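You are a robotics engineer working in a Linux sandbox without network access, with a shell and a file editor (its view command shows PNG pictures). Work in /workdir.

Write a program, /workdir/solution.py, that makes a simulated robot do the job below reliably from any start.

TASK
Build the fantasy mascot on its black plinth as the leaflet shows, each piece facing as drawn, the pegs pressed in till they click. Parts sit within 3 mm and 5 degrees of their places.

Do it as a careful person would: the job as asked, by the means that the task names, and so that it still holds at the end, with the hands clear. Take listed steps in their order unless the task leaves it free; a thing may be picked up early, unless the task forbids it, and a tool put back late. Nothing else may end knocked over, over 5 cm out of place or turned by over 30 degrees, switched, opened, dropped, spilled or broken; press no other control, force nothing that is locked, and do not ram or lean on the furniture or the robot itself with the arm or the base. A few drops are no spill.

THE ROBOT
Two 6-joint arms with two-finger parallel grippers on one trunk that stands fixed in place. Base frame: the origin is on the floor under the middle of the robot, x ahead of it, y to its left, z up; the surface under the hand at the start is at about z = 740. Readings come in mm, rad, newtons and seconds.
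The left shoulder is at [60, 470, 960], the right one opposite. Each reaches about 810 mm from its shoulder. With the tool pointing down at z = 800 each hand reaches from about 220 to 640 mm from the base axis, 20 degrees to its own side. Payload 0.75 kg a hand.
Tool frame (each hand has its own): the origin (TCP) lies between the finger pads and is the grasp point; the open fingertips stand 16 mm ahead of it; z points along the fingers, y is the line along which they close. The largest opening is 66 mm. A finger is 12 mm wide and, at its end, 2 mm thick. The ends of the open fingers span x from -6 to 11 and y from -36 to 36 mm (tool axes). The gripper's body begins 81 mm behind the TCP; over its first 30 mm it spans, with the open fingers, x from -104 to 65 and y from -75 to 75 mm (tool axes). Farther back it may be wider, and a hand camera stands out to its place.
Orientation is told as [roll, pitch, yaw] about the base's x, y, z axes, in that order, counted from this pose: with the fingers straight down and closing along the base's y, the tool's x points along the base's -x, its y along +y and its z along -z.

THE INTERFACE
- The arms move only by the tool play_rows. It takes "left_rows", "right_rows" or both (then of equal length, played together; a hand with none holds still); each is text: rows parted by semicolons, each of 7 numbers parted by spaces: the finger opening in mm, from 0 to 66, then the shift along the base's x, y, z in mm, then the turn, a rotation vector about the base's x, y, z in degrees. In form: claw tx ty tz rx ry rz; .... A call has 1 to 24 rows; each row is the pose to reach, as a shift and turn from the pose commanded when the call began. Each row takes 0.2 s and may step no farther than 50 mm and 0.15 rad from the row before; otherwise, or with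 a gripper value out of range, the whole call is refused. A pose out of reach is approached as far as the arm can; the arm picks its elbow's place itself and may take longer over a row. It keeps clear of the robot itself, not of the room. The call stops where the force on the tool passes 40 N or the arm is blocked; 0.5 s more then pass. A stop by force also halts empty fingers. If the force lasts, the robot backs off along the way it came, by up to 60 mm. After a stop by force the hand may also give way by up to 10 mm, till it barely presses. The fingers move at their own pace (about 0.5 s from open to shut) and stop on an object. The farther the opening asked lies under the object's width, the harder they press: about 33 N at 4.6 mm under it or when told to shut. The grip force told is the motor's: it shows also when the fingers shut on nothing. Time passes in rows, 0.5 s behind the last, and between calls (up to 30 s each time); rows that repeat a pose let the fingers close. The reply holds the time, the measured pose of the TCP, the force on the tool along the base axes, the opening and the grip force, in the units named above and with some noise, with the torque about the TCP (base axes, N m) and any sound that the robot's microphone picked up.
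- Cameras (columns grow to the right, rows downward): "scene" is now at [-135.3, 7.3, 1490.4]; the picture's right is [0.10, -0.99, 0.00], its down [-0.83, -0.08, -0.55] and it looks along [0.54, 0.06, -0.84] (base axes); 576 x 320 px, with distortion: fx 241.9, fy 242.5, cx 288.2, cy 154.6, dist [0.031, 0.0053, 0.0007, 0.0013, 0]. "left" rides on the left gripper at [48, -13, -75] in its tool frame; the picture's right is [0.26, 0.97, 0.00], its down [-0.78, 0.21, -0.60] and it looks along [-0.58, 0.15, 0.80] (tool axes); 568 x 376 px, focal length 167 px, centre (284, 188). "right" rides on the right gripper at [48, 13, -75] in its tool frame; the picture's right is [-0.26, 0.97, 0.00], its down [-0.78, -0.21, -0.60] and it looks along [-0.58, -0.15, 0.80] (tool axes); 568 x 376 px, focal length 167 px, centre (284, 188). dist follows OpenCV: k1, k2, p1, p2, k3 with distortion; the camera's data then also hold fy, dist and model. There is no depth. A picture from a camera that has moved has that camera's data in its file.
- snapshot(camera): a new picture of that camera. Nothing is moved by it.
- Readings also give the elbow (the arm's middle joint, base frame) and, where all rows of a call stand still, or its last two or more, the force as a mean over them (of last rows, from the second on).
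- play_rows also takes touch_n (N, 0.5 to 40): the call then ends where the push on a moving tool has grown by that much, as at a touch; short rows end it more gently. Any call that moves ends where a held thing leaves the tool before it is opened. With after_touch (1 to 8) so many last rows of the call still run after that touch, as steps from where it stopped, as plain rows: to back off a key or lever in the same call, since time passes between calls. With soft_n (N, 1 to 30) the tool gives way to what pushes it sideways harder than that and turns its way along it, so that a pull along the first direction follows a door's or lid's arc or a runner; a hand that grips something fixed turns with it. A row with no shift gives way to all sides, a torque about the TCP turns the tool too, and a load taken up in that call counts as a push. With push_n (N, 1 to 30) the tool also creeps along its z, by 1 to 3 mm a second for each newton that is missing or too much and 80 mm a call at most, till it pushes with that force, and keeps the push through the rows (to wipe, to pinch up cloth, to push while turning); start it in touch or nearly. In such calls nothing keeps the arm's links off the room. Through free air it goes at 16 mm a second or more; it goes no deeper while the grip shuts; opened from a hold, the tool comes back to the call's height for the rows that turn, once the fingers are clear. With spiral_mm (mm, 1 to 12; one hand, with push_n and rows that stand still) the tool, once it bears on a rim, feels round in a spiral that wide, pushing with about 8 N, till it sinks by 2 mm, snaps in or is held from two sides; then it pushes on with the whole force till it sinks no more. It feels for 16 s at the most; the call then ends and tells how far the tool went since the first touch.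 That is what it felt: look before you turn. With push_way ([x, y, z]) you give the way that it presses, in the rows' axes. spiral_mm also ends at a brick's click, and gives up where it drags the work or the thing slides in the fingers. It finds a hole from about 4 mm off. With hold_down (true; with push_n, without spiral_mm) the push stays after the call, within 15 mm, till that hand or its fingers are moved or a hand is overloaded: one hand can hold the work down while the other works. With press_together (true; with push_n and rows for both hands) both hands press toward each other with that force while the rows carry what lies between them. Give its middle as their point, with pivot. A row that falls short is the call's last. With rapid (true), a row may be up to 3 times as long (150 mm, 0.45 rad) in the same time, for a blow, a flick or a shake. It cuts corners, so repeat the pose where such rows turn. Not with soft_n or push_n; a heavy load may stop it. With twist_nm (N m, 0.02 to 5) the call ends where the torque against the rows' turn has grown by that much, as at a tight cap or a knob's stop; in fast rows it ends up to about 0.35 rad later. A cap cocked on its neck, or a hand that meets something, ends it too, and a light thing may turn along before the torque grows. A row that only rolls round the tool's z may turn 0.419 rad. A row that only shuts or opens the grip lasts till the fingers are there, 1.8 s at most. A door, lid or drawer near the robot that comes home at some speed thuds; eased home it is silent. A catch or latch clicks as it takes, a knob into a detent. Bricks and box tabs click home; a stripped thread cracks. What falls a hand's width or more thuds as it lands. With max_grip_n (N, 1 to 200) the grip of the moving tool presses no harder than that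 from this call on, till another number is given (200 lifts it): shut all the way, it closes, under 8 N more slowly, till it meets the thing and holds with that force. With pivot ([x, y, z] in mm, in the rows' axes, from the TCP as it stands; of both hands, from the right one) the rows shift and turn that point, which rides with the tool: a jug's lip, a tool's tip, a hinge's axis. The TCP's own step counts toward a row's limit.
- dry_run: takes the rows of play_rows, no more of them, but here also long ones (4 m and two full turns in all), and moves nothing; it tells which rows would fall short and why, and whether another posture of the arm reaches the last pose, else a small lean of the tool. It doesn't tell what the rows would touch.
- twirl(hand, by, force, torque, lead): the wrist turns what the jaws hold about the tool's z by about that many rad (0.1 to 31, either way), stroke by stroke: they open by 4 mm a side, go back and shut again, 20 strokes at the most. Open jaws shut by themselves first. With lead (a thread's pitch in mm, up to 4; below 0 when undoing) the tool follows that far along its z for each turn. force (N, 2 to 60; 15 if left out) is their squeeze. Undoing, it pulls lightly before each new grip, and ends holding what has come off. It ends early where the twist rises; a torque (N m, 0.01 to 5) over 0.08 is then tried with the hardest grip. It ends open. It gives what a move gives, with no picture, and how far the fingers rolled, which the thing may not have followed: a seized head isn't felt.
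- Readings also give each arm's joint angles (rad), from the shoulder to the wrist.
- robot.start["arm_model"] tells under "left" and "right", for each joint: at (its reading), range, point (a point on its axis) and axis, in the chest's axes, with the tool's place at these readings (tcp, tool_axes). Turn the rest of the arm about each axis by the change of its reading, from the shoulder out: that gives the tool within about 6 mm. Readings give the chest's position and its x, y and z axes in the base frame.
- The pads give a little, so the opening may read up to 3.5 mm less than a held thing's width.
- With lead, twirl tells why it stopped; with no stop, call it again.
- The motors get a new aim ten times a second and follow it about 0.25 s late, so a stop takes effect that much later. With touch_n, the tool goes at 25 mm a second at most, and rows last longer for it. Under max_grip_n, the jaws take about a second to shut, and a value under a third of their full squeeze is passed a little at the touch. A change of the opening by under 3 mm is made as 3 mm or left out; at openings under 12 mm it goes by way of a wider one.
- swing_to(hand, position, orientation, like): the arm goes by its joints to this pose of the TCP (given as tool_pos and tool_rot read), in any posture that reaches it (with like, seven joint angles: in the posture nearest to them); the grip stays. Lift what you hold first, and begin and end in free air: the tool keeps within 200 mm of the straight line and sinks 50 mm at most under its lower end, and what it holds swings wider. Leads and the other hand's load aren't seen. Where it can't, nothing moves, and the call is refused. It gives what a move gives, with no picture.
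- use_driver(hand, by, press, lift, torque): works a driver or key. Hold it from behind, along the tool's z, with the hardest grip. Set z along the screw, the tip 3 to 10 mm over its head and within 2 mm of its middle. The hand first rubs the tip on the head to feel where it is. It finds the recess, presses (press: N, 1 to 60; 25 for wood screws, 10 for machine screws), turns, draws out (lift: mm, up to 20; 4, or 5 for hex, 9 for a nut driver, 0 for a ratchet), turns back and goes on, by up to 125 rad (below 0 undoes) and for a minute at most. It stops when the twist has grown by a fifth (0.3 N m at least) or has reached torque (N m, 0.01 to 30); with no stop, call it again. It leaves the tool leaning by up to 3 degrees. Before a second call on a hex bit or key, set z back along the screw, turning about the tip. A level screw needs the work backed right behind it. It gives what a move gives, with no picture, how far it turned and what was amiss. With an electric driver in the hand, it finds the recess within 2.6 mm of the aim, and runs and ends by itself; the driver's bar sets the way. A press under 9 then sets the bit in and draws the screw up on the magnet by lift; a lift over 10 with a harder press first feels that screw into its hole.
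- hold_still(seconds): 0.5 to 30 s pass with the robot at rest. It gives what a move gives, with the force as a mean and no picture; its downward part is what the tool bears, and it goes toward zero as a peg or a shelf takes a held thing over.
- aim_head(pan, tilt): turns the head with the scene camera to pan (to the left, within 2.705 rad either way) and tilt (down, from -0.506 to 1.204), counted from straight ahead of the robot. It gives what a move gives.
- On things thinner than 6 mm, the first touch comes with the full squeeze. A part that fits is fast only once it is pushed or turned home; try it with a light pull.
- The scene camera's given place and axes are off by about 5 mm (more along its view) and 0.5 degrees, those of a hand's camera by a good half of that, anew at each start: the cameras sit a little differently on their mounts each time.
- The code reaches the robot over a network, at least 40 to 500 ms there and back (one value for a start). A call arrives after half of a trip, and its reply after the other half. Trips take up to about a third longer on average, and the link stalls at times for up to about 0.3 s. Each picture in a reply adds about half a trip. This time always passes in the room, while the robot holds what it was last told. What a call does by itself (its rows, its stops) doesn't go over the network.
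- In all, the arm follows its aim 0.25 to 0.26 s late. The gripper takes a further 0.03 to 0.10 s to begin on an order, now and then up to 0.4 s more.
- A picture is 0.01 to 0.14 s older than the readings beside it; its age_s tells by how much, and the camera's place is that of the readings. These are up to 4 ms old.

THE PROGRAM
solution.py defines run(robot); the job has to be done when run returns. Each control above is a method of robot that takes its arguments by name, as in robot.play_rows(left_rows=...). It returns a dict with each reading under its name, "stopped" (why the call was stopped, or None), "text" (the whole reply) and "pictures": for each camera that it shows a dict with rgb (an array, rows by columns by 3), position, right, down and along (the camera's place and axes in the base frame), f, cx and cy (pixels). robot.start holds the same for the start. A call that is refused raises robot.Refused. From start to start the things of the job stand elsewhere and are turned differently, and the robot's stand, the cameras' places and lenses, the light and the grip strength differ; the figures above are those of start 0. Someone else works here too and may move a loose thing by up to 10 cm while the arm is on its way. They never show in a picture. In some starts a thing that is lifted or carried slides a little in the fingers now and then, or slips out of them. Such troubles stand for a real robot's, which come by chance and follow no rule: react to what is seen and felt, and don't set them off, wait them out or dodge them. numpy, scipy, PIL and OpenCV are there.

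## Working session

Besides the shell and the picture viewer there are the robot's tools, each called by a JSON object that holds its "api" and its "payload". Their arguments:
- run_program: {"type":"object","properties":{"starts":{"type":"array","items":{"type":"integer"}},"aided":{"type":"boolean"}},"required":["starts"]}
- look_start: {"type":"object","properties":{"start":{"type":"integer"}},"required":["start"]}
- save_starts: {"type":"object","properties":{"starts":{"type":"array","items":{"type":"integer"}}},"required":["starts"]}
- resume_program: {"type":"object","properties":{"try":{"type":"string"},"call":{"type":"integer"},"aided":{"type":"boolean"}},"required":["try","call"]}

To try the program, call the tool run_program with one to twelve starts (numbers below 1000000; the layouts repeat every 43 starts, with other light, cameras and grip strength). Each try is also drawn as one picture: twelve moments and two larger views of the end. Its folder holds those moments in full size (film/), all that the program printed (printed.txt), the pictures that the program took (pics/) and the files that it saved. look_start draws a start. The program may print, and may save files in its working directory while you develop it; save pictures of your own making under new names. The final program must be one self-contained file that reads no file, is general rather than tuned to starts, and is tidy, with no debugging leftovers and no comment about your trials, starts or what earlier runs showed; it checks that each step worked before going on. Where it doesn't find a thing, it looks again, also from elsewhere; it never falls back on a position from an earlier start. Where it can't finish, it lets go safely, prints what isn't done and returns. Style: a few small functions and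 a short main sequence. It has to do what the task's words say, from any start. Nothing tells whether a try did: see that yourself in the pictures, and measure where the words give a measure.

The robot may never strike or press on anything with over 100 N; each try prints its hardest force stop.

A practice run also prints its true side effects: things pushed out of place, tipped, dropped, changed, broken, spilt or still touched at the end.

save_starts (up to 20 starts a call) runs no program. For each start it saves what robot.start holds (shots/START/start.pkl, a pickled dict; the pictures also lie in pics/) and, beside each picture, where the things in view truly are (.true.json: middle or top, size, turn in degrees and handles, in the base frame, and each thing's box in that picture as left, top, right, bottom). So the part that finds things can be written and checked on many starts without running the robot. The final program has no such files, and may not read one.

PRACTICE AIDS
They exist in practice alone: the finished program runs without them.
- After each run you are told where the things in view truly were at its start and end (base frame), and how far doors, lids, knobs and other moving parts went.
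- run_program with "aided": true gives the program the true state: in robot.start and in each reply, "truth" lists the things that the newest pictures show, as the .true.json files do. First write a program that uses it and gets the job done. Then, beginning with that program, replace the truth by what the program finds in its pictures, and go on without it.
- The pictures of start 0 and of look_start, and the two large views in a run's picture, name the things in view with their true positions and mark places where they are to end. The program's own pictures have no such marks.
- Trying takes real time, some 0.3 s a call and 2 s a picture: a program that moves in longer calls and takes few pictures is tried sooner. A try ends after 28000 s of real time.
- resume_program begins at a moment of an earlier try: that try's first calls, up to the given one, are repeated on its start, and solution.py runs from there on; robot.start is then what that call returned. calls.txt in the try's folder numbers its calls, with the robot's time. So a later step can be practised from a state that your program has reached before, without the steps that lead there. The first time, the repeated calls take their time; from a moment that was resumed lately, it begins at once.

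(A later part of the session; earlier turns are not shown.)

```bash
cd /workdir && cat src/h_view.py src/i_find.py
```

```text
# ---------------------------------------------------------------- pictures

Fit = namedtuple('Fit', 'misfit pixels covariance frames')


class View:
    """A picture with the table's colour made grey, and the camera's pose."""

    def __init__(self, world, name, picture):
        self.world, self.f = world, picture['f']
        self.centre = np.array([picture['cx'], picture['cy']])
        self.image = picture['rgb']
        axes = Rotation.from_matrix(np.array([picture[k] for k in ('right', 'down', 'along')]).T).as_matrix()
        self.C = pose(axes, picture['position'])
        self.arm = next((arm for arm in world.arms if arm.name == name), None)
        if self.arm:
            self.arm.note_pose(self.C @ inv(lens(self.arm.side)))
            self.reading = self.arm.reading
            self.hands = [(arm, arm.reading, arm.opening) for arm in world.arms]
            self.recalibrate()
        else:
            K = np.array([[self.f, 0, self.centre[0]], [0, picture.get('fy', self.f), self.centre[1]], [0, 0, 1]])
            self.image = cv2.undistort(self.image, K, np.array(picture.get('dist', np.zeros(5))))
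        pixels = self.image[:150:3, ::3].reshape(-1, 3).astype(float)
        top = pixels.max(1)
        dull = (top - pixels.min(1) < .3 * top) & (top > 70) & (top < 245)
        greys = world.greys[name]
        if len(greys) < 15 and (dull.mean() > .3 or not greys):
            greys.append(np.median(pixels[dull], 0))
        self.gain = (150 / np.median(greys, 0)).astype(np.float32)

    def recalibrate(self):
        self.tool = chain(self.arm.side, self.reading + self.arm.offset)[0]
        self.C = self.tool @ self.arm.lens

    @lru_cache(maxsize=16)
    def level(self, scale):
        image = self.image if scale == 1 else cv2.resize(self.image, None, fx=1 / scale, fy=1 / scale,
                                                         interpolation=cv2.INTER_AREA)
        return image * self.gain

    def project(self, points):
        """Pixel places and depths of points in the base frame."""
        X = apply(inv(self.C), points)
        return X[..., :2] / np.maximum(X[..., 2:], 3) * self.f + self.centre - .5, X[..., 2]

    def sample(self, image, points, outside=0):
        """An image's values where a 2D array of points shows."""
        uv = self.project(points)[0].astype(np.float32)
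        return cv2.remap(image, uv, None, cv2.INTER_LINEAR, borderValue=[outside] * 4)

    def fill(self, image, corners, value):
        """Paints where the convex solid with these corners shows."""
        uv, depth = self.project(corners)
        if depth.max() > 5:
            cv2.fillConvexPoly(image, cv2.convexHull(np.clip(uv, -9000, 9000).round().astype(np.int32)), float(value))

    def front(self, without=()):
        """For each pixel, the depth of the nearest thing that is known to be there."""
        front = np.full(self.image.shape[:2], 1e4, np.float32)
        solids = []
        for arm, reading, opening in self.hands if self.arm else ():
            tool = chain(arm.side, reading + arm.offset)[0]
            solids += [apply(tool, solid) for solid in hand_solids(opening)[:-3 if arm is self.arm else None]]
        for depth, solid in sorted(((self.project(s)[1].mean(), s) for s in solids), key=lambda pair: -pair[0]):
            if depth > 0:
                self.fill(front, solid, depth - 4)
        rows, columns = np.ogrid[:front.shape[0], :front.shape[1]]
        a, b, c = self.C[2, :3]
        fall = -(a * (columns + .5 - self.centre[0]) + b * (rows + .5 - self.centre[1])) / self.f - c
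        decks = np.zeros(front.shape, np.uint8)
        for corners in self.world.decks():
            self.fill(decks, corners, 1)
        depth = (self.C[2, 3] - DECK + 2) / np.maximum(fall, 1e-3)
        front = np.where(decks > 0, np.minimum(front, depth), front).astype(np.float32)
        if self.arm:
            front[self.blacks() > 0] = 0
        for thing in self.world.things[1:]:
            if thing not in without:
                self.cover(front, thing)
        return front

    def blacks(self):
        """Where large black things other than the plinth show: parts of the robot."""
        red, green, blue = cv2.split(blur(self.level(1), 1))
        top = cv2.max(cv2.max(red, green), blue)
        black = ((top < 62) & (top - cv2.min(cv2.min(red, green), blue) < 14)).astype(np.uint8)
        self.fill(black, apply(self.world.plinth.T, box((-150, 150), (-100, 100), (0, -22))), 0)
        return grow(shrink(black, 13), 9)

    def step(self, thing, pixels):
        """The spacing of a model's points at which they lie about so many pixels apart."""
        depth = np.sort(self.project(apply(thing.T, cloud(thing.kind, 4.)[0][::9]))[1])
        depth = max(depth[len(depth) // 5], 45)
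        return float(2 ** (np.round(2 * np.log2(depth / self.f * pixels)) / 2))

    def cover(self, front, thing):
        h, w = front.shape
        uv, depth = self.project(thing.points(4.))
        if not ((depth > 10) & (np.abs(uv - [w / 2, h / 2]) < [w / 2, h / 2]).all(1)).any():
            return
        uv, depth = self.project(thing.points(min(self.step(thing, 2), 4.)))
        u, v = uv.round().astype(int).T
        i = (depth > 10) & (u >= 0) & (u < w) & (v >= 0) & (v < h)
        nearest = np.full(h * w, 1e4, np.float32)
        np.minimum.at(nearest, v[i] * w + u[i], depth[i])
        np.minimum(front, shrink(nearest.reshape(h, w), 4), out=front)


def snapshot(world, name):
    return View(world, name, world.robot.snapshot(camera=name)['pictures'][name])


def doubt_depth(kind, T, H, g):
    """Normal equations for the pose T that allow for an error of the distance, as one picture tells it poorly."""
    ray = np.r_[apply(T, middle_of(kind)) @ T[:3, :3], 0, 0, 0] * .6 / length_of(kind)
    along = H @ ray / (1 + ray @ H @ ray)
    return H - np.outer(along, H @ ray), g - along * (ray @ g)


def fit(groups, views, spread, grains=(2, 2, 1, 1, 1), sway=(1., .005), hidden=None):
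    """Moves groups of things, each as one, till they match the views.

    spread (mm, rad) tells for each group how far off it may be, sway the same for the cameras;
    grains are the sizes of a pixel, round by round.
    Returns for each group its misfit and the information on its pose, taken at its first thing.
    """
    n = len(groups)
    frames = [group[0].T @ shift(*middle_of(group[0].kind)) for group in groups]
    priors = block_diag(*[weight(*s) for s in spread], *[weight(*s) for s in np.broadcast_to(sway, (len(views), 2))])
    fronts = {(view, thing): hidden[v] if hidden else view.front([thing])
              for v, view in enumerate(views) for group in groups for thing in group}
    total, cameras = np.zeros(len(priors)), [view.C for view in views]
    for grain in grains:
        H, g, sums = priors.copy(), -priors @ total, np.zeros((n, 2))
        for (k, group), (v, view) in product(enumerate(groups), enumerate(views)):
            for thing in group:
                T = inv(cameras[v]) @ thing.T
                level = int(np.clip(grain * view.f / max(apply(T, middle_of(thing.kind))[2], 40) + .3, 1, 4))
                model = cloud(thing.kind, view.step(thing, .65 * level))
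                found = compare(view, fronts[view, thing], model, T, level, thing.kind != 'plinth')
                if found:
                    J = np.zeros((6, len(priors)))
                    J[:, 6 * k:6 * k + 6] = adjoint(inv(thing.T) @ frames[k])
                    J[:, 6 * (n + v):6 * (n + v) + 6] = -adjoint(inv(T))
                    normal, pull = doubt_depth(thing.kind, T, *found[:2])
                    H, g = H + J.T @ normal @ J, g + J.T @ pull
                    sums[k] += found[2] * found[3], found[3]
        step = 1.3 * np.linalg.solve(H, g)
        total += step
        moves = step_pose(step.reshape(-1, 6))
        for k, group in enumerate(groups):
            for thing in group:
                thing.T = frames[k] @ moves[k] @ inv(frames[k]) @ thing.T
            frames[k] = frames[k] @ moves[k]
        cameras = [C @ move for C, move in zip(cameras, moves[n:])]
    return Fit(np.where(sums[:, 1] > 0, sums[:, 0] / np.maximum(sums[:, 1], 1), 1), sums[:, 1], inv(H), frames)
# ---------------------------------------------------------------- finding the plinth, the leaflet and the racks

RANDOM = np.random.default_rng(0)
REACH = np.array([[140., -635.], [800., 635.]])
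LEAN = .5
RACKS = np.array([[140, 211], [211, 140], [221, 221]])
# The leaflet's brightness in squares of 20 mm.
LEAFLET = ('755555655666699999999', '788767776887688868988', '888878778866899889989', '764486668646875789789',
           '734674447655876688569', '788876787667665577688', '688768876887687877888', '887887878856897989799',
           '886887578747896988699', '887886468877785787588', '676678877788766567778', '886888833688860122007',
           '864888852588832222217', '874788842388850122107', '766778866777775555557')


def upright(places, z):
    """Poses for rows of x, y and yaw."""
    places = np.asarray(places, float)
    return pose(spin(2, places[..., 2]), np.concatenate([places[..., :2], np.full_like(places[..., :1], z)], -1))


def likeness(view, image, points, values, poses):
    """Correlation of a flat pattern with the picture; the image's last channel tells where it may be used."""
    scores = []
    for i in range(0, len(poses), 2000):
        seen = view.sample(image, apply(poses[i:i + 2000], points))
        seen, used = seen[..., :-1], seen[..., -1:]
        a, b = ((c - (c * used).sum(1, keepdims=True) / (used.sum(1, keepdims=True) + 1)) * used for c in (seen, values))
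        total = (a * b).sum((1, 2)) / np.sqrt((a * a).sum((1, 2)) * (b * b).sum((1, 2)) + 1)
        scores.append(total * np.sqrt(used.mean((1, 2))))
    return np.concatenate(scores)


def find_flat(view, points, values, z, low, high, count):
    """The best pose of a pattern that stands at height z, within bounds on x, y and yaw, and its score."""
    image = view.level(1) if values.shape[1] == 3 else view.level(1).mean(2)
    sigma = 6 * view.f / max(view.project(np.r_[np.add(low, high)[:2] / 2, z])[1], 100)
    free = view.front(view.world.things) > 100
    image = np.dstack([blur(image, max(sigma - .7, .5)), free]).astype(np.float32)
    places = RANDOM.uniform(low, high, (count, 3))
    for spread in (1, .6, .3, .15, 0):
        scores = likeness(view, image, points, values.astype(np.float32), upright(places, z))
        best = places[np.argsort(-scores)[:40]]
        places = np.r_[best, np.repeat(best, 12, 0) + RANDOM.normal(size=(480, 3)) * spread * np.array([8, 8, .08])]
    return upright(best[0], z), scores.max()


def find_plinth(view, near=None):
    points, _, colours = cloud('plinth', 9.)
    if near is None:
        return find_flat(view, points, colours, DECK, [*REACH[0], -np.pi], [*REACH[1], np.pi], 40000)
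    place, leeway = np.r_[near[:2, 3], np.arctan2(near[1, 0], near[0, 0])], np.array([60, 60, .2])
    return find_flat(view, points, colours, DECK, place - leeway, place + leeway, 800)


def find_leaflet(view):
    """The pose of the leaflet's lower edge, with x leading away from its face."""
    up, left = np.mgrid[290:0:-20, 200:-201:-20].reshape(2, -1)
    points = np.c_[up * np.sin(LEAN), left, up * np.cos(LEAN)]
    values = 25. * np.array([list(row) for row in LEAFLET], int).reshape(-1, 1)
    return find_flat(view, points, values, TABLE + 2, [400, -500, -.5], [1000, 500, .5], 20000)


def leaflet_corners(T):
    profile = np.array([[-6, 0, -5], [200, 0, -5], [305 * np.sin(LEAN) - 6, 0, 272], [200, 0, 272]])
    return apply(T, np.r_[profile + [0, 218, 0], profile - [0, 218, 0]])


def table_grid(step, z):
    x, y = np.mgrid[REACH[0, 0]:REACH[1, 0]:step, REACH[0, 1]:REACH[1, 1]:step]
    return np.dstack([x, y, np.full_like(x, z)])


def vivid(image):
    hue, saturation, value = cv2.split(cv2.cvtColor(image, cv2.COLOR_RGB2HSV))
    least = np.where((hue > 20) & (hue < 55), .6, .3)
    return ((saturation > least) & (saturation * value > 20)).astype(np.uint8)


def wooden(image):
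    hue, saturation, value = cv2.split(cv2.cvtColor(image, cv2.COLOR_RGB2HSV))
    return (hue > 18) & (hue < 46) & (saturation > .17) & (saturation < .58) & (value > 60)


def settle_rack(views, images, middle, sides, yaw):
    """The corners of a rack, moved to where its wood ends in the pictures."""
    halves = np.tile(RACKS[norm(RACKS - sides).argmin()] / 2, 2)
    R = spin(2, yaw + np.linspace(-.05, .05, 21)[:, None] + np.arange(4) * np.pi / 2)
    outward, along = np.add.outer(halves, np.arange(-13, 14)), np.outer(np.roll(halves, 1), np.linspace(-.85, .85, 16))
    edges = middle + np.einsum('tsij,soaj->tsoai', R, np.stack(np.broadcast_arrays(outward[..., None], along[:, None], 0), -1))
    votes = 0
    for view, image in zip(views, images):
        facing = R[10, :, :, 0] @ (view.C[:3, 3] - middle) > halves
        points = edges - np.outer(facing, (DECK - TABLE) * UP)[:, None, None]
        warmth, free = view.sample(image, points.reshape(-1, 16, 3)).T.swapaxes(1, 2).reshape(2, *points.shape[:-1])
        free = (free[:, :, 2:] * free[:, :, :-2] > .9) & (view.project(points[:, :, :1])[1] > 50)
        votes += ((warmth[:, :, :-2] - warmth[:, :, 2:]) * free).sum(-1)
    votes = votes[:, :2] + votes[:, 2:, ::-1]
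    best = votes.max(2).sum(1).argmax()
    corners = np.array([[1, 1], [-1, 1], [-1, -1], [1, -1]]) * halves[:2] + votes[best].argmax(1) - 12
    return middle + corners @ R[best, 0, :, :2].T


def find_racks(views):
    """Outlines of the areas at the racks' height that are wood in the pictures."""
    grid, images = table_grid(2., DECK), []
    wood, other = np.zeros((2,) + grid.shape[:2], np.float32)
    for view in views:
        image = blur(view.level(1), 1)
        free = (view.front(view.world.things) > 100) & (grow(vivid(image), 3) == 0)
        images.append(np.dstack([(image[..., 0] - image[..., 2]) / (image.sum(2) + 20), free]).astype(np.float32))
        shares = view.sample(np.dstack([wooden(image) & free, free]).astype(np.float32), grid)
        shares *= (view.project(grid)[1] > 50)[..., None]
        wood, other = wood + shares[..., 0], other + shares[..., 1] - shares[..., 0]
    mask = ((wood > 1.5) & (other < .25 * wood)).astype(np.uint8)
    mask = grow(shrink(shrink(grow(mask, 5), 5), 9), 9)
    racks = []
    for contour in cv2.findContours(mask.T.copy(), cv2.RETR_EXTERNAL, cv2.CHAIN_APPROX_NONE)[0]:
        if cv2.contourArea(contour) > 2500:
            middle, sides, degrees = cv2.minAreaRect(2 * contour)
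            racks.append(settle_rack(views, images, np.r_[middle + REACH[0], DECK], sides, np.radians(degrees)))
    return racks


# ---------------------------------------------------------------- calibration

Sighting = namedtuple('Sighting', 'view thing seen whiten')


def sighting(view, thing, grains=(3, 3, 1, 1)):
    """A thing's pose in one camera's frame, with the matrix that scales its errors; None if it doesn't match."""
    before = thing.T
    result = fit([[thing]], [view], [(20, .2)], grains, sway=(.35, .002))
    seen, thing.T = inv(view.C) @ thing.T, before
    if result.misfit[0] < .35 and result.pixels[0] > 300:
        to_middle = adjoint(inv(result.frames[0]) @ view.C @ seen)
        return Sighting(view, thing, seen, np.linalg.inv(np.linalg.cholesky(result.covariance[:6, :6])) @ to_middle)


def calibrate(world, sightings):
    """Finds the joint offsets, camera mounts and poses of things that agree best with the sightings."""
    things = list(dict.fromkeys(s.thing for s in sightings))
    starts = [thing.T for thing in things]
    expected = np.tile([.015] * 3 + [.035] * 3 + [1.8] * 3 + [.004] * 3, 2)

    def errors(x):
        for arm, values in zip(world.arms, (x[:24] * expected).reshape(2, 2, 6)):
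            arm.offset, arm.mount = values
        for thing, T, step in zip(things, starts, x[24:].reshape(-1, 6) * [1, 1, 1, .01, .01, .01]):
            thing.T = T @ step_pose(step)
        out = [x[:24], (world.plinth.T[2] - [0, 0, 1, DECK])[[0, 1, 3]] / [.005, .005, 2]]
        for s in sightings:
            s.view.recalibrate()
            error = s.whiten @ step_of(inv(s.view.C @ s.seen) @ s.thing.T)
            out.append(error / (1 + error @ error / 40) ** .25)
        return np.concatenate(out)

    known = np.concatenate([np.r_[arm.offset, arm.mount] for arm in world.arms]) / expected
    result = least_squares(errors, np.r_[known, np.zeros(6 * len(things))], method='lm', ftol=1e-4)
    return norm(errors(result.x)[27:].reshape(-1, 6))
```

```bash
cd /workdir && cat src/k_move.py src/l_survey.py
```

```text
# ---------------------------------------------------------------- keeping clear


class Trouble(Exception):
    """A step did not work out."""


class Stopped(Trouble):
    """A move was cut short."""


def placed(T, balls):
    """Balls (x, y, z, radius) carried by poses."""
    centres = apply(T, balls[..., :3])
    return np.concatenate([centres, np.broadcast_to(balls[..., 3:], centres.shape[:-1] + (1,))], -1)


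def padded_hand(opening):
    """The hand's balls with a margin that grows away from the fingertips."""
    balls = hand_balls(opening)
    balls[..., 3] += .035 * np.clip(10 - balls[..., 2], 0, 130)
    return balls


def forearm_balls(side, q):
    points = chain(side, q)[1]
    share = np.linspace(.15, 1, 6)[:, None]
    centres = points[..., 3:4, :] * (1 - share) + points[..., 2:3, :] * share
    return np.concatenate([centres, np.full_like(centres[..., :1], 38)], -1)


def trunk_gap(T):
    """How far a hand stays from the zone that the robot keeps free round its cart and its arms' feet."""
    x, y, z, radius = np.moveaxis(placed(T, np.r_[PALM, [[0, 0, 0, 20]]]), -1, 0)
    sides = np.array([[x - 175, z - 833], [np.hypot(x - 14, np.abs(y) - 470) - 147, z - 889]])
    return (np.hypot(*np.maximum(sides, 0).swapaxes(0, 1)).min(0) - radius).min(-1) + 4


@lru_cache
def piece_balls(kind):
    points = cloud(kind, 3.)[0]
    points = points[np.unique(np.floor(points / (12 if kind == 'body' else 6)), axis=0, return_index=True)[1]]
    return np.c_[points, np.ones(len(points))]


def ball_skins(balls):
    skins = []
    for *centre, radius in balls:
        k = np.arange(int(min(8 + 4 * radius, 120))) + .5
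        z = 1 - 2 * k / len(k)
        skins.append(centre + radius * np.c_[np.sqrt(1 - z * z) * np.cos(2.4 * k), np.sqrt(1 - z * z) * np.sin(2.4 * k), z])
    return np.vstack(skins)


class Obstacles:
    """The room as it is now, less some things and with some arms in it."""

    def __init__(self, world, without=(), arms=()):
        points = [thing.points() for thing in world.things[1:] if thing not in without]
        for arm in arms:
            points += [ball_skins(np.r_[placed(arm.tool, hand_balls(arm.claw if arm.load is None else arm.opening)),
                                        forearm_balls(arm.side, arm.q)])]
        self.tree = cKDTree(np.vstack(points + [world.clutter, np.zeros(3)]), balanced_tree=False)
        self.solids = world.blocks() + [planes_of(leaflet_corners(world.leaflet))]

    def gaps(self, balls, limit, table=TABLE):
        """The least clearance of each set of balls, counted up to a limit."""
        centres, radii = balls[..., :3], balls[..., 3]
        gaps = centres[..., 2] - table
        for planes in self.solids:
            gaps = np.minimum(gaps, (centres @ planes[:, :3].T + planes[:, 3]).max(-1))
        for chosen in (radii < 6, (radii >= 6) & (radii < 20), radii >= 20):
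            if chosen.any():
                near = self.tree.query(centres[chosen], distance_upper_bound=radii[chosen].max() + limit)[0]
                gaps[chosen] = np.minimum(gaps[chosen], near)
        return np.minimum((gaps - radii).min(-1), limit)

    def room(self, arm, q, limit=25):
        """The clearance of an arm and its load at joint angles."""
        T = chain(arm.side, q)[0]
        balls = padded_hand(arm.claw) if arm.load is None else np.r_[
            padded_hand(arm.opening), placed(arm.grip, piece_balls(arm.load.kind))]
        gaps = self.gaps(np.concatenate([placed(T, balls), forearm_balls(arm.side, q)], -2), limit)
        return np.minimum(gaps, 4 * trunk_gap(T))


def effort(q, other):
    """About how many rows a move between joint angles takes."""
    return norm((q - other) * [11, 11, 9, 5, 5, 5])


def route(obstacles, arm, goal):
    """A free way in joint space: straight, over the top, or by a random detour. None if there is none."""
    start, rise = arm.q, np.array([0, -1., 0, 0, 0, 0])
    ends = obstacles.room(arm, np.array([start, goal]))
    ways = [[start, start + a * rise, goal + b * rise, goal] for a, b in product((0, .1, .22, .4, .7), repeat=2)]
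    for _ in range(150):
        a, b = RANDOM.normal(size=(2, 6)) * [.2, .2, .2, .5, .4, .5] * RANDOM.uniform(.2, 1.3)
        ways.append([start, np.clip(start + a + .15 * rise, LOWEST, HIGHEST),
                     np.clip(goal + b + .15 * rise, LOWEST, HIGHEST), goal])
    for way in sorted(np.array(ways), key=lambda way: effort(way[1:], way[:-1]).sum()):
        for pace in (1.5, .25):
            steps = row_steps(arm.side, way, pace)
            tips = chain(arm.side, np.r_[[start], steps])[0][:, :3, 3]
            gone = np.cumsum(norm(np.diff(tips, axis=0)))
            needed = np.minimum(20, np.minimum(ends[0] + .2 * gone, ends[1] + .2 * (gone[-1] - gone)) - 4)
            if (obstacles.room(arm, steps) < needed).any():
                break
        else:
            return way


# ---------------------------------------------------------------- steering the soft arms

STIFFNESS = np.array([85., 285, 255, 60, 90, 15])


def lead(side, q, motion):
    """By how much the aims must lead the joints to make up for sag and for friction against a motion."""
    T, points, axes = chain(side, q)
    elbow, wrist = points[..., 2, :], points[..., 3, :]
    masses = (1, 7.8, .8 * elbow + .2 * points[..., 0, :]), (2, 7.4, .4 * elbow + .6 * wrist), (
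        5, 8.8, wrist + 110 * T[..., :3, 2] - 8 * T[..., :3, 0])
    load = sum(force / 1000 * (np.cross(middle[..., None, :] - points, -UP) * axes).sum(-1) * (np.arange(6) <= last)
               for last, force, middle in masses)
    band = np.array([2.7, 4, 7.7, 4.3, 3.5, 3.5]) + np.array([0, 1.25, 0, 0, 0, 0]) * np.abs(load)
    return (band * np.tanh(motion / .002) - np.array([0, 2.35, 2.2, 9, 2, 0]) * load) / 1000


def resting_aim(arm, q):
    return q - arm.offset + lead(arm.side, q, 0)


def aims_along(arm, way, pace=1.):
    """The rows' aims that take an arm along a way of true joint angles."""
    dense = [np.linspace(a, b, 6)[1:] for a, b in zip(way, way[1:])]
    motion = np.repeat(np.diff(way, axis=0), 5, axis=0)
    dense = np.vstack(dense)
    aims = dense - arm.offset + lead(arm.side, dense, motion) + arm.trim
    return row_steps(arm.side, np.r_[[arm.aim], aims], pace)


def follow(ways, pace=1., still=False, **options):
    """Moves arms along their ways. With still, the aims end where friction holds the joints best."""
    aims = {arm: aims_along(arm, way, pace) for arm, way in ways.items()}
    if still:
        for arm, way in ways.items():
            middle = resting_aim(arm, way[-1]) + arm.trim
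            aims[arm] = np.r_[aims[arm], [aims[arm][-1]] * 2, [middle]]
    reply = play(aims, rest=0 if still else 1, **options)
    for arm, way in ways.items(): note_move(arm, way, still)  # DEV
    if cut_short(reply):
        say('CUT', [line for line in reply['text'].split('\n') if 'row' in line])  # DEV
        for arm in ways:
            arm.resync()
        raise Stopped('the arm was stopped')
    return reply


def straight(arm, *poses):
    """The way on which the tool goes from pose to pose in straight lines."""
    way, here = [arm.q], arm.tool
    for T in poses:
        count = int(norm(T[:3, 3] - here[:3, 3]) / 15) + 1
        step = step_of(inv(here) @ T)
        way += list(joints_for(arm.side, here @ step_pose(np.linspace(0, 1, count + 1)[1:, None] * step)))
        here = T
    if slack(np.array(way[1:])).min() < -.12 or np.abs(np.diff(way, axis=0)).max() > .6:
        raise Trouble('a pose is out of reach')
    return np.array(way)


def glide(arm, *poses, pace=.5, still=False, **options):
    return follow({arm: straight(arm, *poses)}, pace, still, **options)


def home(arm):
    return joints_for(arm.side, pose(spin(1, -.5) @ DOWN, [330, 480 * arm.side, 1010]))


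def arm_balls(arm, q):
    return np.concatenate([placed(chain(arm.side, q)[0], hand_balls(66.)), forearm_balls(arm.side, q)], -2)


def between(balls, others):
    return (cdist(balls[:, :3], others[:, :3]) - balls[:, 3:] - others[:, 3]).min()


def make_room(world, arm, *postures):
    """Sends the other arm home if it is near where an arm has to go."""
    other = arm.other
    if min(between(arm_balls(arm, q), arm_balls(other, other.q)) for q in postures) < 70:
        travel(world, other, home(other))


def free_way(world, arm, goal):
    """A free way to joint angles; the other arm makes room if it has to."""
    way = route(Obstacles(world, [arm.load], [arm.other]), arm, goal)
    if way is None and effort(arm.other.q, home(arm.other)) > 1:
        aside = route(Obstacles(world, [arm.other.load], [arm]), arm.other, home(arm.other))
        if aside is not None:
            follow({arm.other: aside})
            way = route(Obstacles(world, [arm.load], [arm.other]), arm, goal)
    if way is None:
        raise Trouble('there is no free way')
    return way


def travel(world, arm, goal, still=False):
    """Takes an arm to joint angles, more slowly after a stop."""
    arm.trim = np.zeros(6)
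    try:
        follow({arm: free_way(world, arm, goal)}, still=still)
    except Stopped:
        follow({arm: free_way(world, arm, goal)}, .4, still)


def viewpoints(obstacles, arm, target, distances, lowest=.5, count=1500, room=18):
    """Free joint angles at which the camera has a point in the clear part of its picture, and the lines of sight."""
    bearing, height = RANDOM.uniform([-np.pi, np.sin(lowest)], [np.pi, 1], (count, 2)).T
    R = spin(2, bearing) @ spin(1, np.arccos(height)) @ DOWN @ spin(2, RANDOM.uniform(-np.pi, np.pi, count))
    sight = R @ unit(np.array([-.1, .05 * arm.side, 1]))
    eye = target - sight * RANDOM.uniform(*distances, (count, 1))
    q = joints_for(arm.side, pose(R, eye - R @ arm.lens[:3, 3]))
    keep = np.flatnonzero(slack(q) > .05)
    keep = keep[obstacles.room(arm, q[keep], room + 1) > room]
    return q[keep], sight[keep]


def look_at(world, arms, target, distances, sights=()):
    """A picture of a point by the arm that gets there most easily, from another side than the given lines of sight."""
    options = []
    for arm in arms:
        q, sight = viewpoints(Obstacles(world, [arm.load]), arm, target, distances, .75)
        costs = effort(q, arm.q) + 4 * sight[:, 2] + sum(30 * np.maximum(.6 - norm(sight - old), 0) for old in sights)
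        options += [(costs[i] + 3 * np.abs(q[i, 0]), arm, q[i]) for i in np.argsort(costs)[:3]]
    for _, arm, q in sorted(options, key=lambda option: option[0]):
        with suppress(Trouble):
            make_room(world, arm, q)
            travel(world, arm, q)
            return snapshot(world, arm.name)
# ---------------------------------------------------------------- getting to know the room


def overview(world):
    """Finds the plinth and the leaflet with the head's camera."""
    for arm in world.arms:
        arm.resync()
    follow({arm: np.array([arm.q, home(arm)]) for arm in world.arms})
    for pan, tilt in ((0, .75), (.15, .85), (-.15, .65)):
        world.robot.aim_head(pan=pan, tilt=tilt)
        view = snapshot(world, 'scene')
        (plinth, plinth_score), (leaflet, leaflet_score) = find_plinth(view), find_leaflet(view)
        if min(plinth_score, leaflet_score) > .7:
            world.things, world.leaflet = [Thing('plinth', plinth)], leaflet
            return
    raise Trouble('the plinth or the leaflet is not to be seen')


def calibrate_arms(world):
    """Each hand looks at the plinth from postures that differ as much as they can."""
    sightings = []
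    for arm in world.arms:
        visited = [arm.q]
        for _ in range(12):
            count = sum(s.view.arm is arm for s in sightings)
            if count == 7:
                break
            q, _ = viewpoints(Obstacles(world), arm, world.plinth.T[:3, 3], (230, 330) if count < 2 else (200, 300), .8)
            T = chain(arm.side, q)[0]
            q = q[(placed(T, hand_balls(66.))[..., 2].min(1) > 885) & (np.abs(q[:, [3, 5]]).max(1) < 2.2)]
            news = np.min([norm((q - old) * [3, 3, 3, 1, 1.5, .6]) for old in visited], 0)
            visited.append(q[np.argmax(news - .08 * effort(q, arm.q))])
            travel(world, arm, visited[-1])
            view = snapshot(world, arm.name)
            known = world.plinth.T
            world.plinth.T = find_plinth(view, known)[0]
            found = sighting(view, world.plinth, (7, 7, 7, 7, 3.5, 3.5, 1, 1))
            world.plinth.T = known
            if found:
                sightings.append(found)
                errors = calibrate(world, sightings)
        else:
            raise Trouble('the %s hand could not be calibrated' % arm.name)
        travel(world, arm, home(arm))
    say('calibration', errors.round(1), [(arm.offset, arm.mount) for arm in world.arms], world.plinth.T)  # DEV
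    return sightings


def sweep(world):
    """Pictures of the whole table: each hand scans its half, first across and then outward."""
    stations = [(430, y, .25, -np.pi / 2) for y in (580, 490, 400, 310, 220, 130)]
    stations += [(x, y, (x - 220) / 520, 0) for x, y in ((500, 170), (430, 150), (360, 150), (290, 150),
                                                        (290, 420), (370, 420), (450, 420), (520, 420))]
    views = []
    for x, y, tilt, roll in stations:
        ways = {}
        for arm in world.arms:
            obstacles = Obstacles(world, [arm.load])
            R = spin(1, -tilt) @ DOWN @ spin(2, roll * arm.side)
            q = joints_for(arm.side, pose(R, [[x - .3 * up, y * arm.side, 910 + up] for up in (0, 40, 80, 130)]))
            q = q[slack(q) > 0]
            q = q[obstacles.room(arm, q) > 20]
            way = route(obstacles, arm, q[0]) if len(q) else None
            if way is not None:
                ways[arm] = way
        if ways:
            with suppress(Stopped):
                follow(ways)
            views += [snapshot(world, arm.name) for arm in ways]
    return views
```

```bash
cd /workdir && cat src/n_grasp.py src/o_plan.py
```

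```text
# ---------------------------------------------------------------- ways to hold a piece

PAD_MIDDLE = 4.


class Grasps(namedtuple('Grasps', 'G width passage wedge cost')):
    """Poses of the tool in a piece's frame, the widths held, the widths that the fingers pass,
    how much the width grows if the fingers slide down, and their drawbacks."""

    def take(self, chosen):
        return Grasps(*(field[chosen] for field in self))

    def plus(self, cost):
        return self._replace(cost=self.cost + cost).take(np.isfinite(cost))

    def varied(self, count):
        """The best grasps, no two of them alike."""
        marks = np.c_[self.G[:, :3, 3] / 7, self.G[:, :3, :3].reshape(-1, 9) / .45]
        order, chosen = np.argsort(self.cost), []
        while len(order) and len(chosen) < count:
            chosen.append(order[0])
            order = order[norm(marks[order] - marks[order[0]]) > 1]
        return self.take(np.array(chosen, int))


def stations(kind):
    """Frames along a piece and its pegs: z runs along it, y is a line for the fingers to close on."""
    part = part_of(kind)
    rings = skin(part, np.linspace(0, 1, 200)[:, None], np.arange(4) * part['repeats'] / 4)
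    line, wide = rings[:, ::2].mean(1), max(rings[100, :2] - rings[100, 2:], key=norm)
    length = np.r_[0, np.cumsum(norm(np.diff(line, axis=0)))]
    frames = []
    for i in np.searchsorted(length, np.arange(4, length[-1] - 4, 3 + length[-1] / 25)):
        along = unit(line[i + 1] - line[i - 1])
        for z in [along] + [UP] * int(.5 < along[2] < .97):
            y = unit(np.cross(z, wide))
            frames += list(pose(np.c_[np.cross(y, z), y, z] @ spin(2, np.arange(12) * np.pi / 12), line[i]))
    for x, y, root, tip, _ in part.get('pegs', ()):
        frames += [pose(spin(2, k * np.pi / 2), [x, y, z]) for k in range(2) for z in np.linspace(root, tip, 9)[4:7]]
    return frames


def pad_spots(margin):
    """Points (x, how far it lies back, z) of a finger's inner face, with a margin round it."""
    z = np.minimum(np.r_[20, 14, 12, 10, 8, 6, 4, 1, -2, -6:-60:-5], 16 + margin)
    x0, x1, back, _ = finger_section(z)
    return np.vstack([np.c_[x0 - margin + (x1 - x0 + 2 * margin) * k, back, z] for k in np.linspace(0, 1, 7)])


def relief(points, cell, places):
    """How far points stand out along +y and along -y at places (x, z)."""
    size = int(240 / cell)
    u, v = np.clip(points[:, ::2] / cell + size / 2 + .5, 0, size - 1).astype(int).T
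    maps = np.full((2, size * size), -9, np.float32)
    for side, image in zip((1, -1), maps):
        np.maximum.at(image, v * size + u, side * points[:, 1].astype(np.float32))
    places = (places / cell + size / 2).astype(np.float32)
    return np.array([cv2.remap(image.reshape(size, size), places, None, cv2.INTER_LINEAR) for image in maps])


@lru_cache
def grasps_of(kind):
    """All grasps in which the pads meet a piece squarely."""
    step = 2. if length_of(kind) > 150 else 1.
    angles, depths = np.array(list(product(np.arange(24) * np.pi / 12, (13, 10.5, 7, 2)))).T
    tools = pose(spin(1, angles)) @ pose(p=np.c_[-PAD_MIDDLE + 0 * depths, 0 * depths, -depths])
    spots = np.array([pad_spots(margin) for margin in (0, 2.5, -2.5, 0)])
    places, found = apply(tools, spots.reshape(-1, 3))[..., ::2], []
    for frame in stations(kind):
        slid = places - np.outer(np.repeat([0, 0, 0, 5], spots.shape[1]), frame[2, :3:2])
        heights = relief(apply(inv(frame), cloud(kind, step)[0]), 1.3 * step, slid).reshape(2, len(tools), 4, -1)
        pad = heights[:, :, 0] - spots[0, :, 1]
        reach, outer, inner, below = np.moveaxis((heights - spots[..., 1]).max(3), 2, 0)
        shares = np.maximum(pad - reach[..., None] + .4, 0)
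        touch = shares @ spots[0] / shares.sum(2, keepdims=True)
        width, middle = reach.sum(0), (reach[0] - reach[1]) / 2
        passage = 2 * np.maximum(heights[0, :, :2].max((1, 2)) - middle, heights[1, :, :2].max((1, 2)) + middle)
        cost = (np.maximum(outer - reach, 0) ** 2).sum(0) + (np.maximum(width - inner.sum(0), 0) / .7) ** 2
        cost += (norm(touch[0] - touch[1]) / (2 + width / 8)) ** 2 + (np.maximum(8 - width, 0) / 3) ** 2
        cost += (np.maximum(np.abs(touch[..., 2].mean(0) - 3) - 4, 0) / 7) ** 2
        wedge = (below.sum(0) - width) / 5
        G = frame @ tools @ pose(p=np.outer(middle, [0, 1, 0]))
        found.append([a[(cost < 3) & (passage < 62)] for a in (G, width, passage, wedge, cost)])
    grasps = join(*found)
    tips = apply(inv(grasps.G), hull_of(kind)[::3] + middle_of(kind))
    grasps = grasps.take(~((tips[..., 2] < -60) & (np.abs(tips[..., 0]) < 70)).any(1))
    flipped = grasps._replace(G=grasps.G @ pose(spin(2, np.pi), [2 * PAD_MIDDLE, 0, 0]))
    return join(grasps, flipped)
# ---------------------------------------------------------------- planning the way of a piece

BACK, RISE, HAND_OVER = 42., 30., 2.5
PLAYS = np.array([8., 5.5, 3.])
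Seat = namedtuple('Seat', 'kind host place')
# The leaflet's steps: each piece with the one that it sits on, and its place on that.
SEATS = [Seat(*row) for row in (
    *[(kind, 'plinth', (x, y, 0)) for kind, x in (('front leg', -44), ('hind leg', 42)) for y in (-17, 17)],
    ('body', 'plinth', (0, 0, 87.1)),
    *[('spine', 'body', (-30.5 + 19 * k, 0, z)) for k, z in enumerate((31.7, 34.6, 36.9, 37, 33.4))],
    ('tail', 'body', (66, 0, 27.2)), ('flame', 'tail', (23.9, 0, 64.7)),
    ('neck', 'body', (-58, 0, 28.2)), ('head', 'neck', (-26, 0, 58.6)),
    ('left horn', 'head', (5.5, -10, 21)), ('right horn', 'head', (5.5, 10, 21)),
    ('left ear', 'head', (29.3, -12, 21.7)), ('right ear', 'head', (29.3, 12, 21.7)),
    ('left wing', 'body', (-20.4, -17, 29.9)), ('right wing', 'body', (-20.4, 17, 29.9)))]
# Where a piece's joint lies in its own frame, if not at the origin.
JOINTS = {'body': (0, 0, -28.6), 'head': (14.3, 0, -18.8)}
CLICKS = {'body': 4}
# Where the fingertips may press on top of a piece.
SPOTS = {'body': [(-44, 0), (42, 0)], 'head': [(14.3, 0)]}


def host_of(world, seat):
    return next(thing for thing in world.things if thing.kind == seat.host)


def goal_of(world, seat):
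    return host_of(world, seat).T @ shift(*seat.place)


def short_of(value, plenty, least, scale):
    """The drawback of a value that is less than plenty; infinite under the least."""
    return np.where(value >= least, (np.maximum(plenty - value, 0) / scale) ** 2, np.inf)


def strain(arm, grasps, T, floor=TABLE):
    """The drawback of the postures in which an arm comes to a piece at T, holds it and raises it."""
    tools = T @ grasps.G
    q = joints_for(arm.side, np.array([tools, tools @ shift(z=-BACK), shift(z=RISE) @ tools]))
    tips = tools[:, 2] @ [PAD_MIDDLE, 0, 16, 1] - np.abs(tools[:, 2, :2] * np.c_[6 + 0 * grasps.width, grasps.passage / 2 + 6]).sum(1)
    return short_of(slack(q).min(0), .25, 0, .15) + short_of(tips - floor, 1.5, -3, 1.5)


def crowding(obstacles, arm, grasps, T, floor=None):
    """The drawback of the lack of room round a hand at a piece, and the best opening to come or go with.

    At a piece that lies on a floor, the fingers want more play and may brush the neighbours.
    """
    care, least, floor = (1, -3.5, floor) if floor else (.3, 0, TABLE)
    tools = T @ grasps.G
    lane = tools @ pose(p=np.outer([0, -12, -BACK], UP))[:, None]
    openings = np.clip(grasps.passage + 2 * PLAYS[:, None], 12, 66)
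    shut = obstacles.gaps(placed(pose(p=np.outer([0, RISE / 2], UP))[:, None] @ tools, padded_hand(grasps.width)), 5, floor - 7)
    gaps = np.array([obstacles.gaps(placed(lane, padded_hand(opening)), 5, floor - 7).min(0) for opening in openings])
    costs = short_of(np.minimum(gaps, shut.min(0)), 5, least, 2.8) + care * short_of(openings - grasps.passage, 16, 0, 9)
    rest = np.minimum(obstacles.gaps(forearm_balls(arm.side, joints_for(arm.side, tools)), 25), 4 * trunk_gap(tools))
    return costs.min(0) + short_of(rest, 25, 5, 20), openings[costs.argmin(0), np.arange(len(tools))]


def leverage(kind, grasps):
    """The drawback of pressing a piece in from beside its joint, from far above it, or where the fingers slide."""
    lever = apply(grasps.G, np.array([PAD_MIDDLE, 0, 8])) - JOINTS.get(kind, 0)
    return (norm(lever[:, :2]) / (35 if kind == 'body' else 12)) ** 2 + (lever[:, 2] / 70) ** 2 + (
        np.clip(.15 - grasps.wedge, 0, .4) / .2) ** 2


def seatable(obstacles, arm, kind, grasps, goal, count):
    """Those grasps in which an arm can seat a piece, with the drawbacks of that added."""
    grasps = grasps.plus(strain(arm, grasps, goal) + leverage(kind, grasps)).varied(count)
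    return grasps.plus(crowding(obstacles, arm, grasps, goal)[0]) if len(grasps.cost) else grasps


def clash(givers, takers):
    """For each pair of grasps, the drawback of both hands holding the piece at once."""
    def fingers(grasps):
        spans = [placed(grasps.G, hand_balls(opening)) for opening in (grasps.width, grasps.passage + 10)]
        return np.concatenate([spans[0], spans[1][:, :-len(PALM)]], 1).astype(np.float32)
    facing = givers.G[:, :3, 2] @ takers.G[:, :3, 2].T
    gaps, others = np.full(facing.shape, -1.), fingers(takers)
    for i, balls in enumerate(fingers(givers)):
        chosen = others[facing[i] < .5]
        between = cdist(chosen.reshape(-1, 4)[:, :3], balls[:, :3]) - balls[:, 3]
        gaps[i, facing[i] < .5] = (between.min(1).reshape(chosen.shape[:2]) - chosen[..., 3]).min(1)
    return short_of(gaps, 6, 1, 3.5) + short_of(-facing, 0, -.5, .5)


def takers(obstacles, arm, kind, goal, hand_overs):
    """The grasps with which an arm may take over a piece, with the drawbacks of all that follows."""
    grasps = grasps_of(kind)
    found = seatable(obstacles, arm, kind, grasps, goal, 250).varied(40)
    if hand_overs > 1:
        found = join(found, passed_on(grasps.varied(150), takers(obstacles, arm.other, kind, goal, 1)).varied(40))
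    return found.plus(np.full(len(found.cost), HAND_OVER))


def passed_on(grasps, following):
    return grasps.plus((clash(grasps, following) + following.cost).min(1, initial=np.inf))


def join(*lists):
    return Grasps(*(np.concatenate(fields) for fields in zip(*lists)))


def floor_of(thing):
    """The table's height at a piece."""
    low = thing.points()[:, 2].min()
    return low if low < TABLE + 3 else TABLE


def plan_picks(world, thing, goal):
    """Ways to pick a piece up, each as its drawback, the arm and the grasp."""
    obstacles, floor, plans = Obstacles(world, [thing]), floor_of(thing), []
    for hand_overs, arm in product((0, 1, 2), world.arms):
        if min([plan[0] for plan in plans], default=np.inf) < hand_overs * HAND_OVER + 1.5:
            break
        grasps = grasps_of(thing.kind)
        grasps = grasps.plus(strain(arm, grasps, thing.T, floor))
        if hand_overs == 0:
            grasps = seatable(obstacles, arm, thing.kind, grasps, goal, 200)
        grasps = grasps.varied(200)
        if len(grasps.cost):
            grasps = grasps.plus(crowding(obstacles, arm, grasps, thing.T, floor)[0]).varied(30)
        if hand_overs and len(grasps.cost):
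            grasps = passed_on(grasps, takers(obstacles, arm.other, thing.kind, goal, hand_overs))
        plans += [(grasps.cost[i], arm, grasps.take([i]), hand_overs) for i in np.argsort(grasps.cost)[:4]]
    return sorted(plans, key=lambda plan: plan[0])
```

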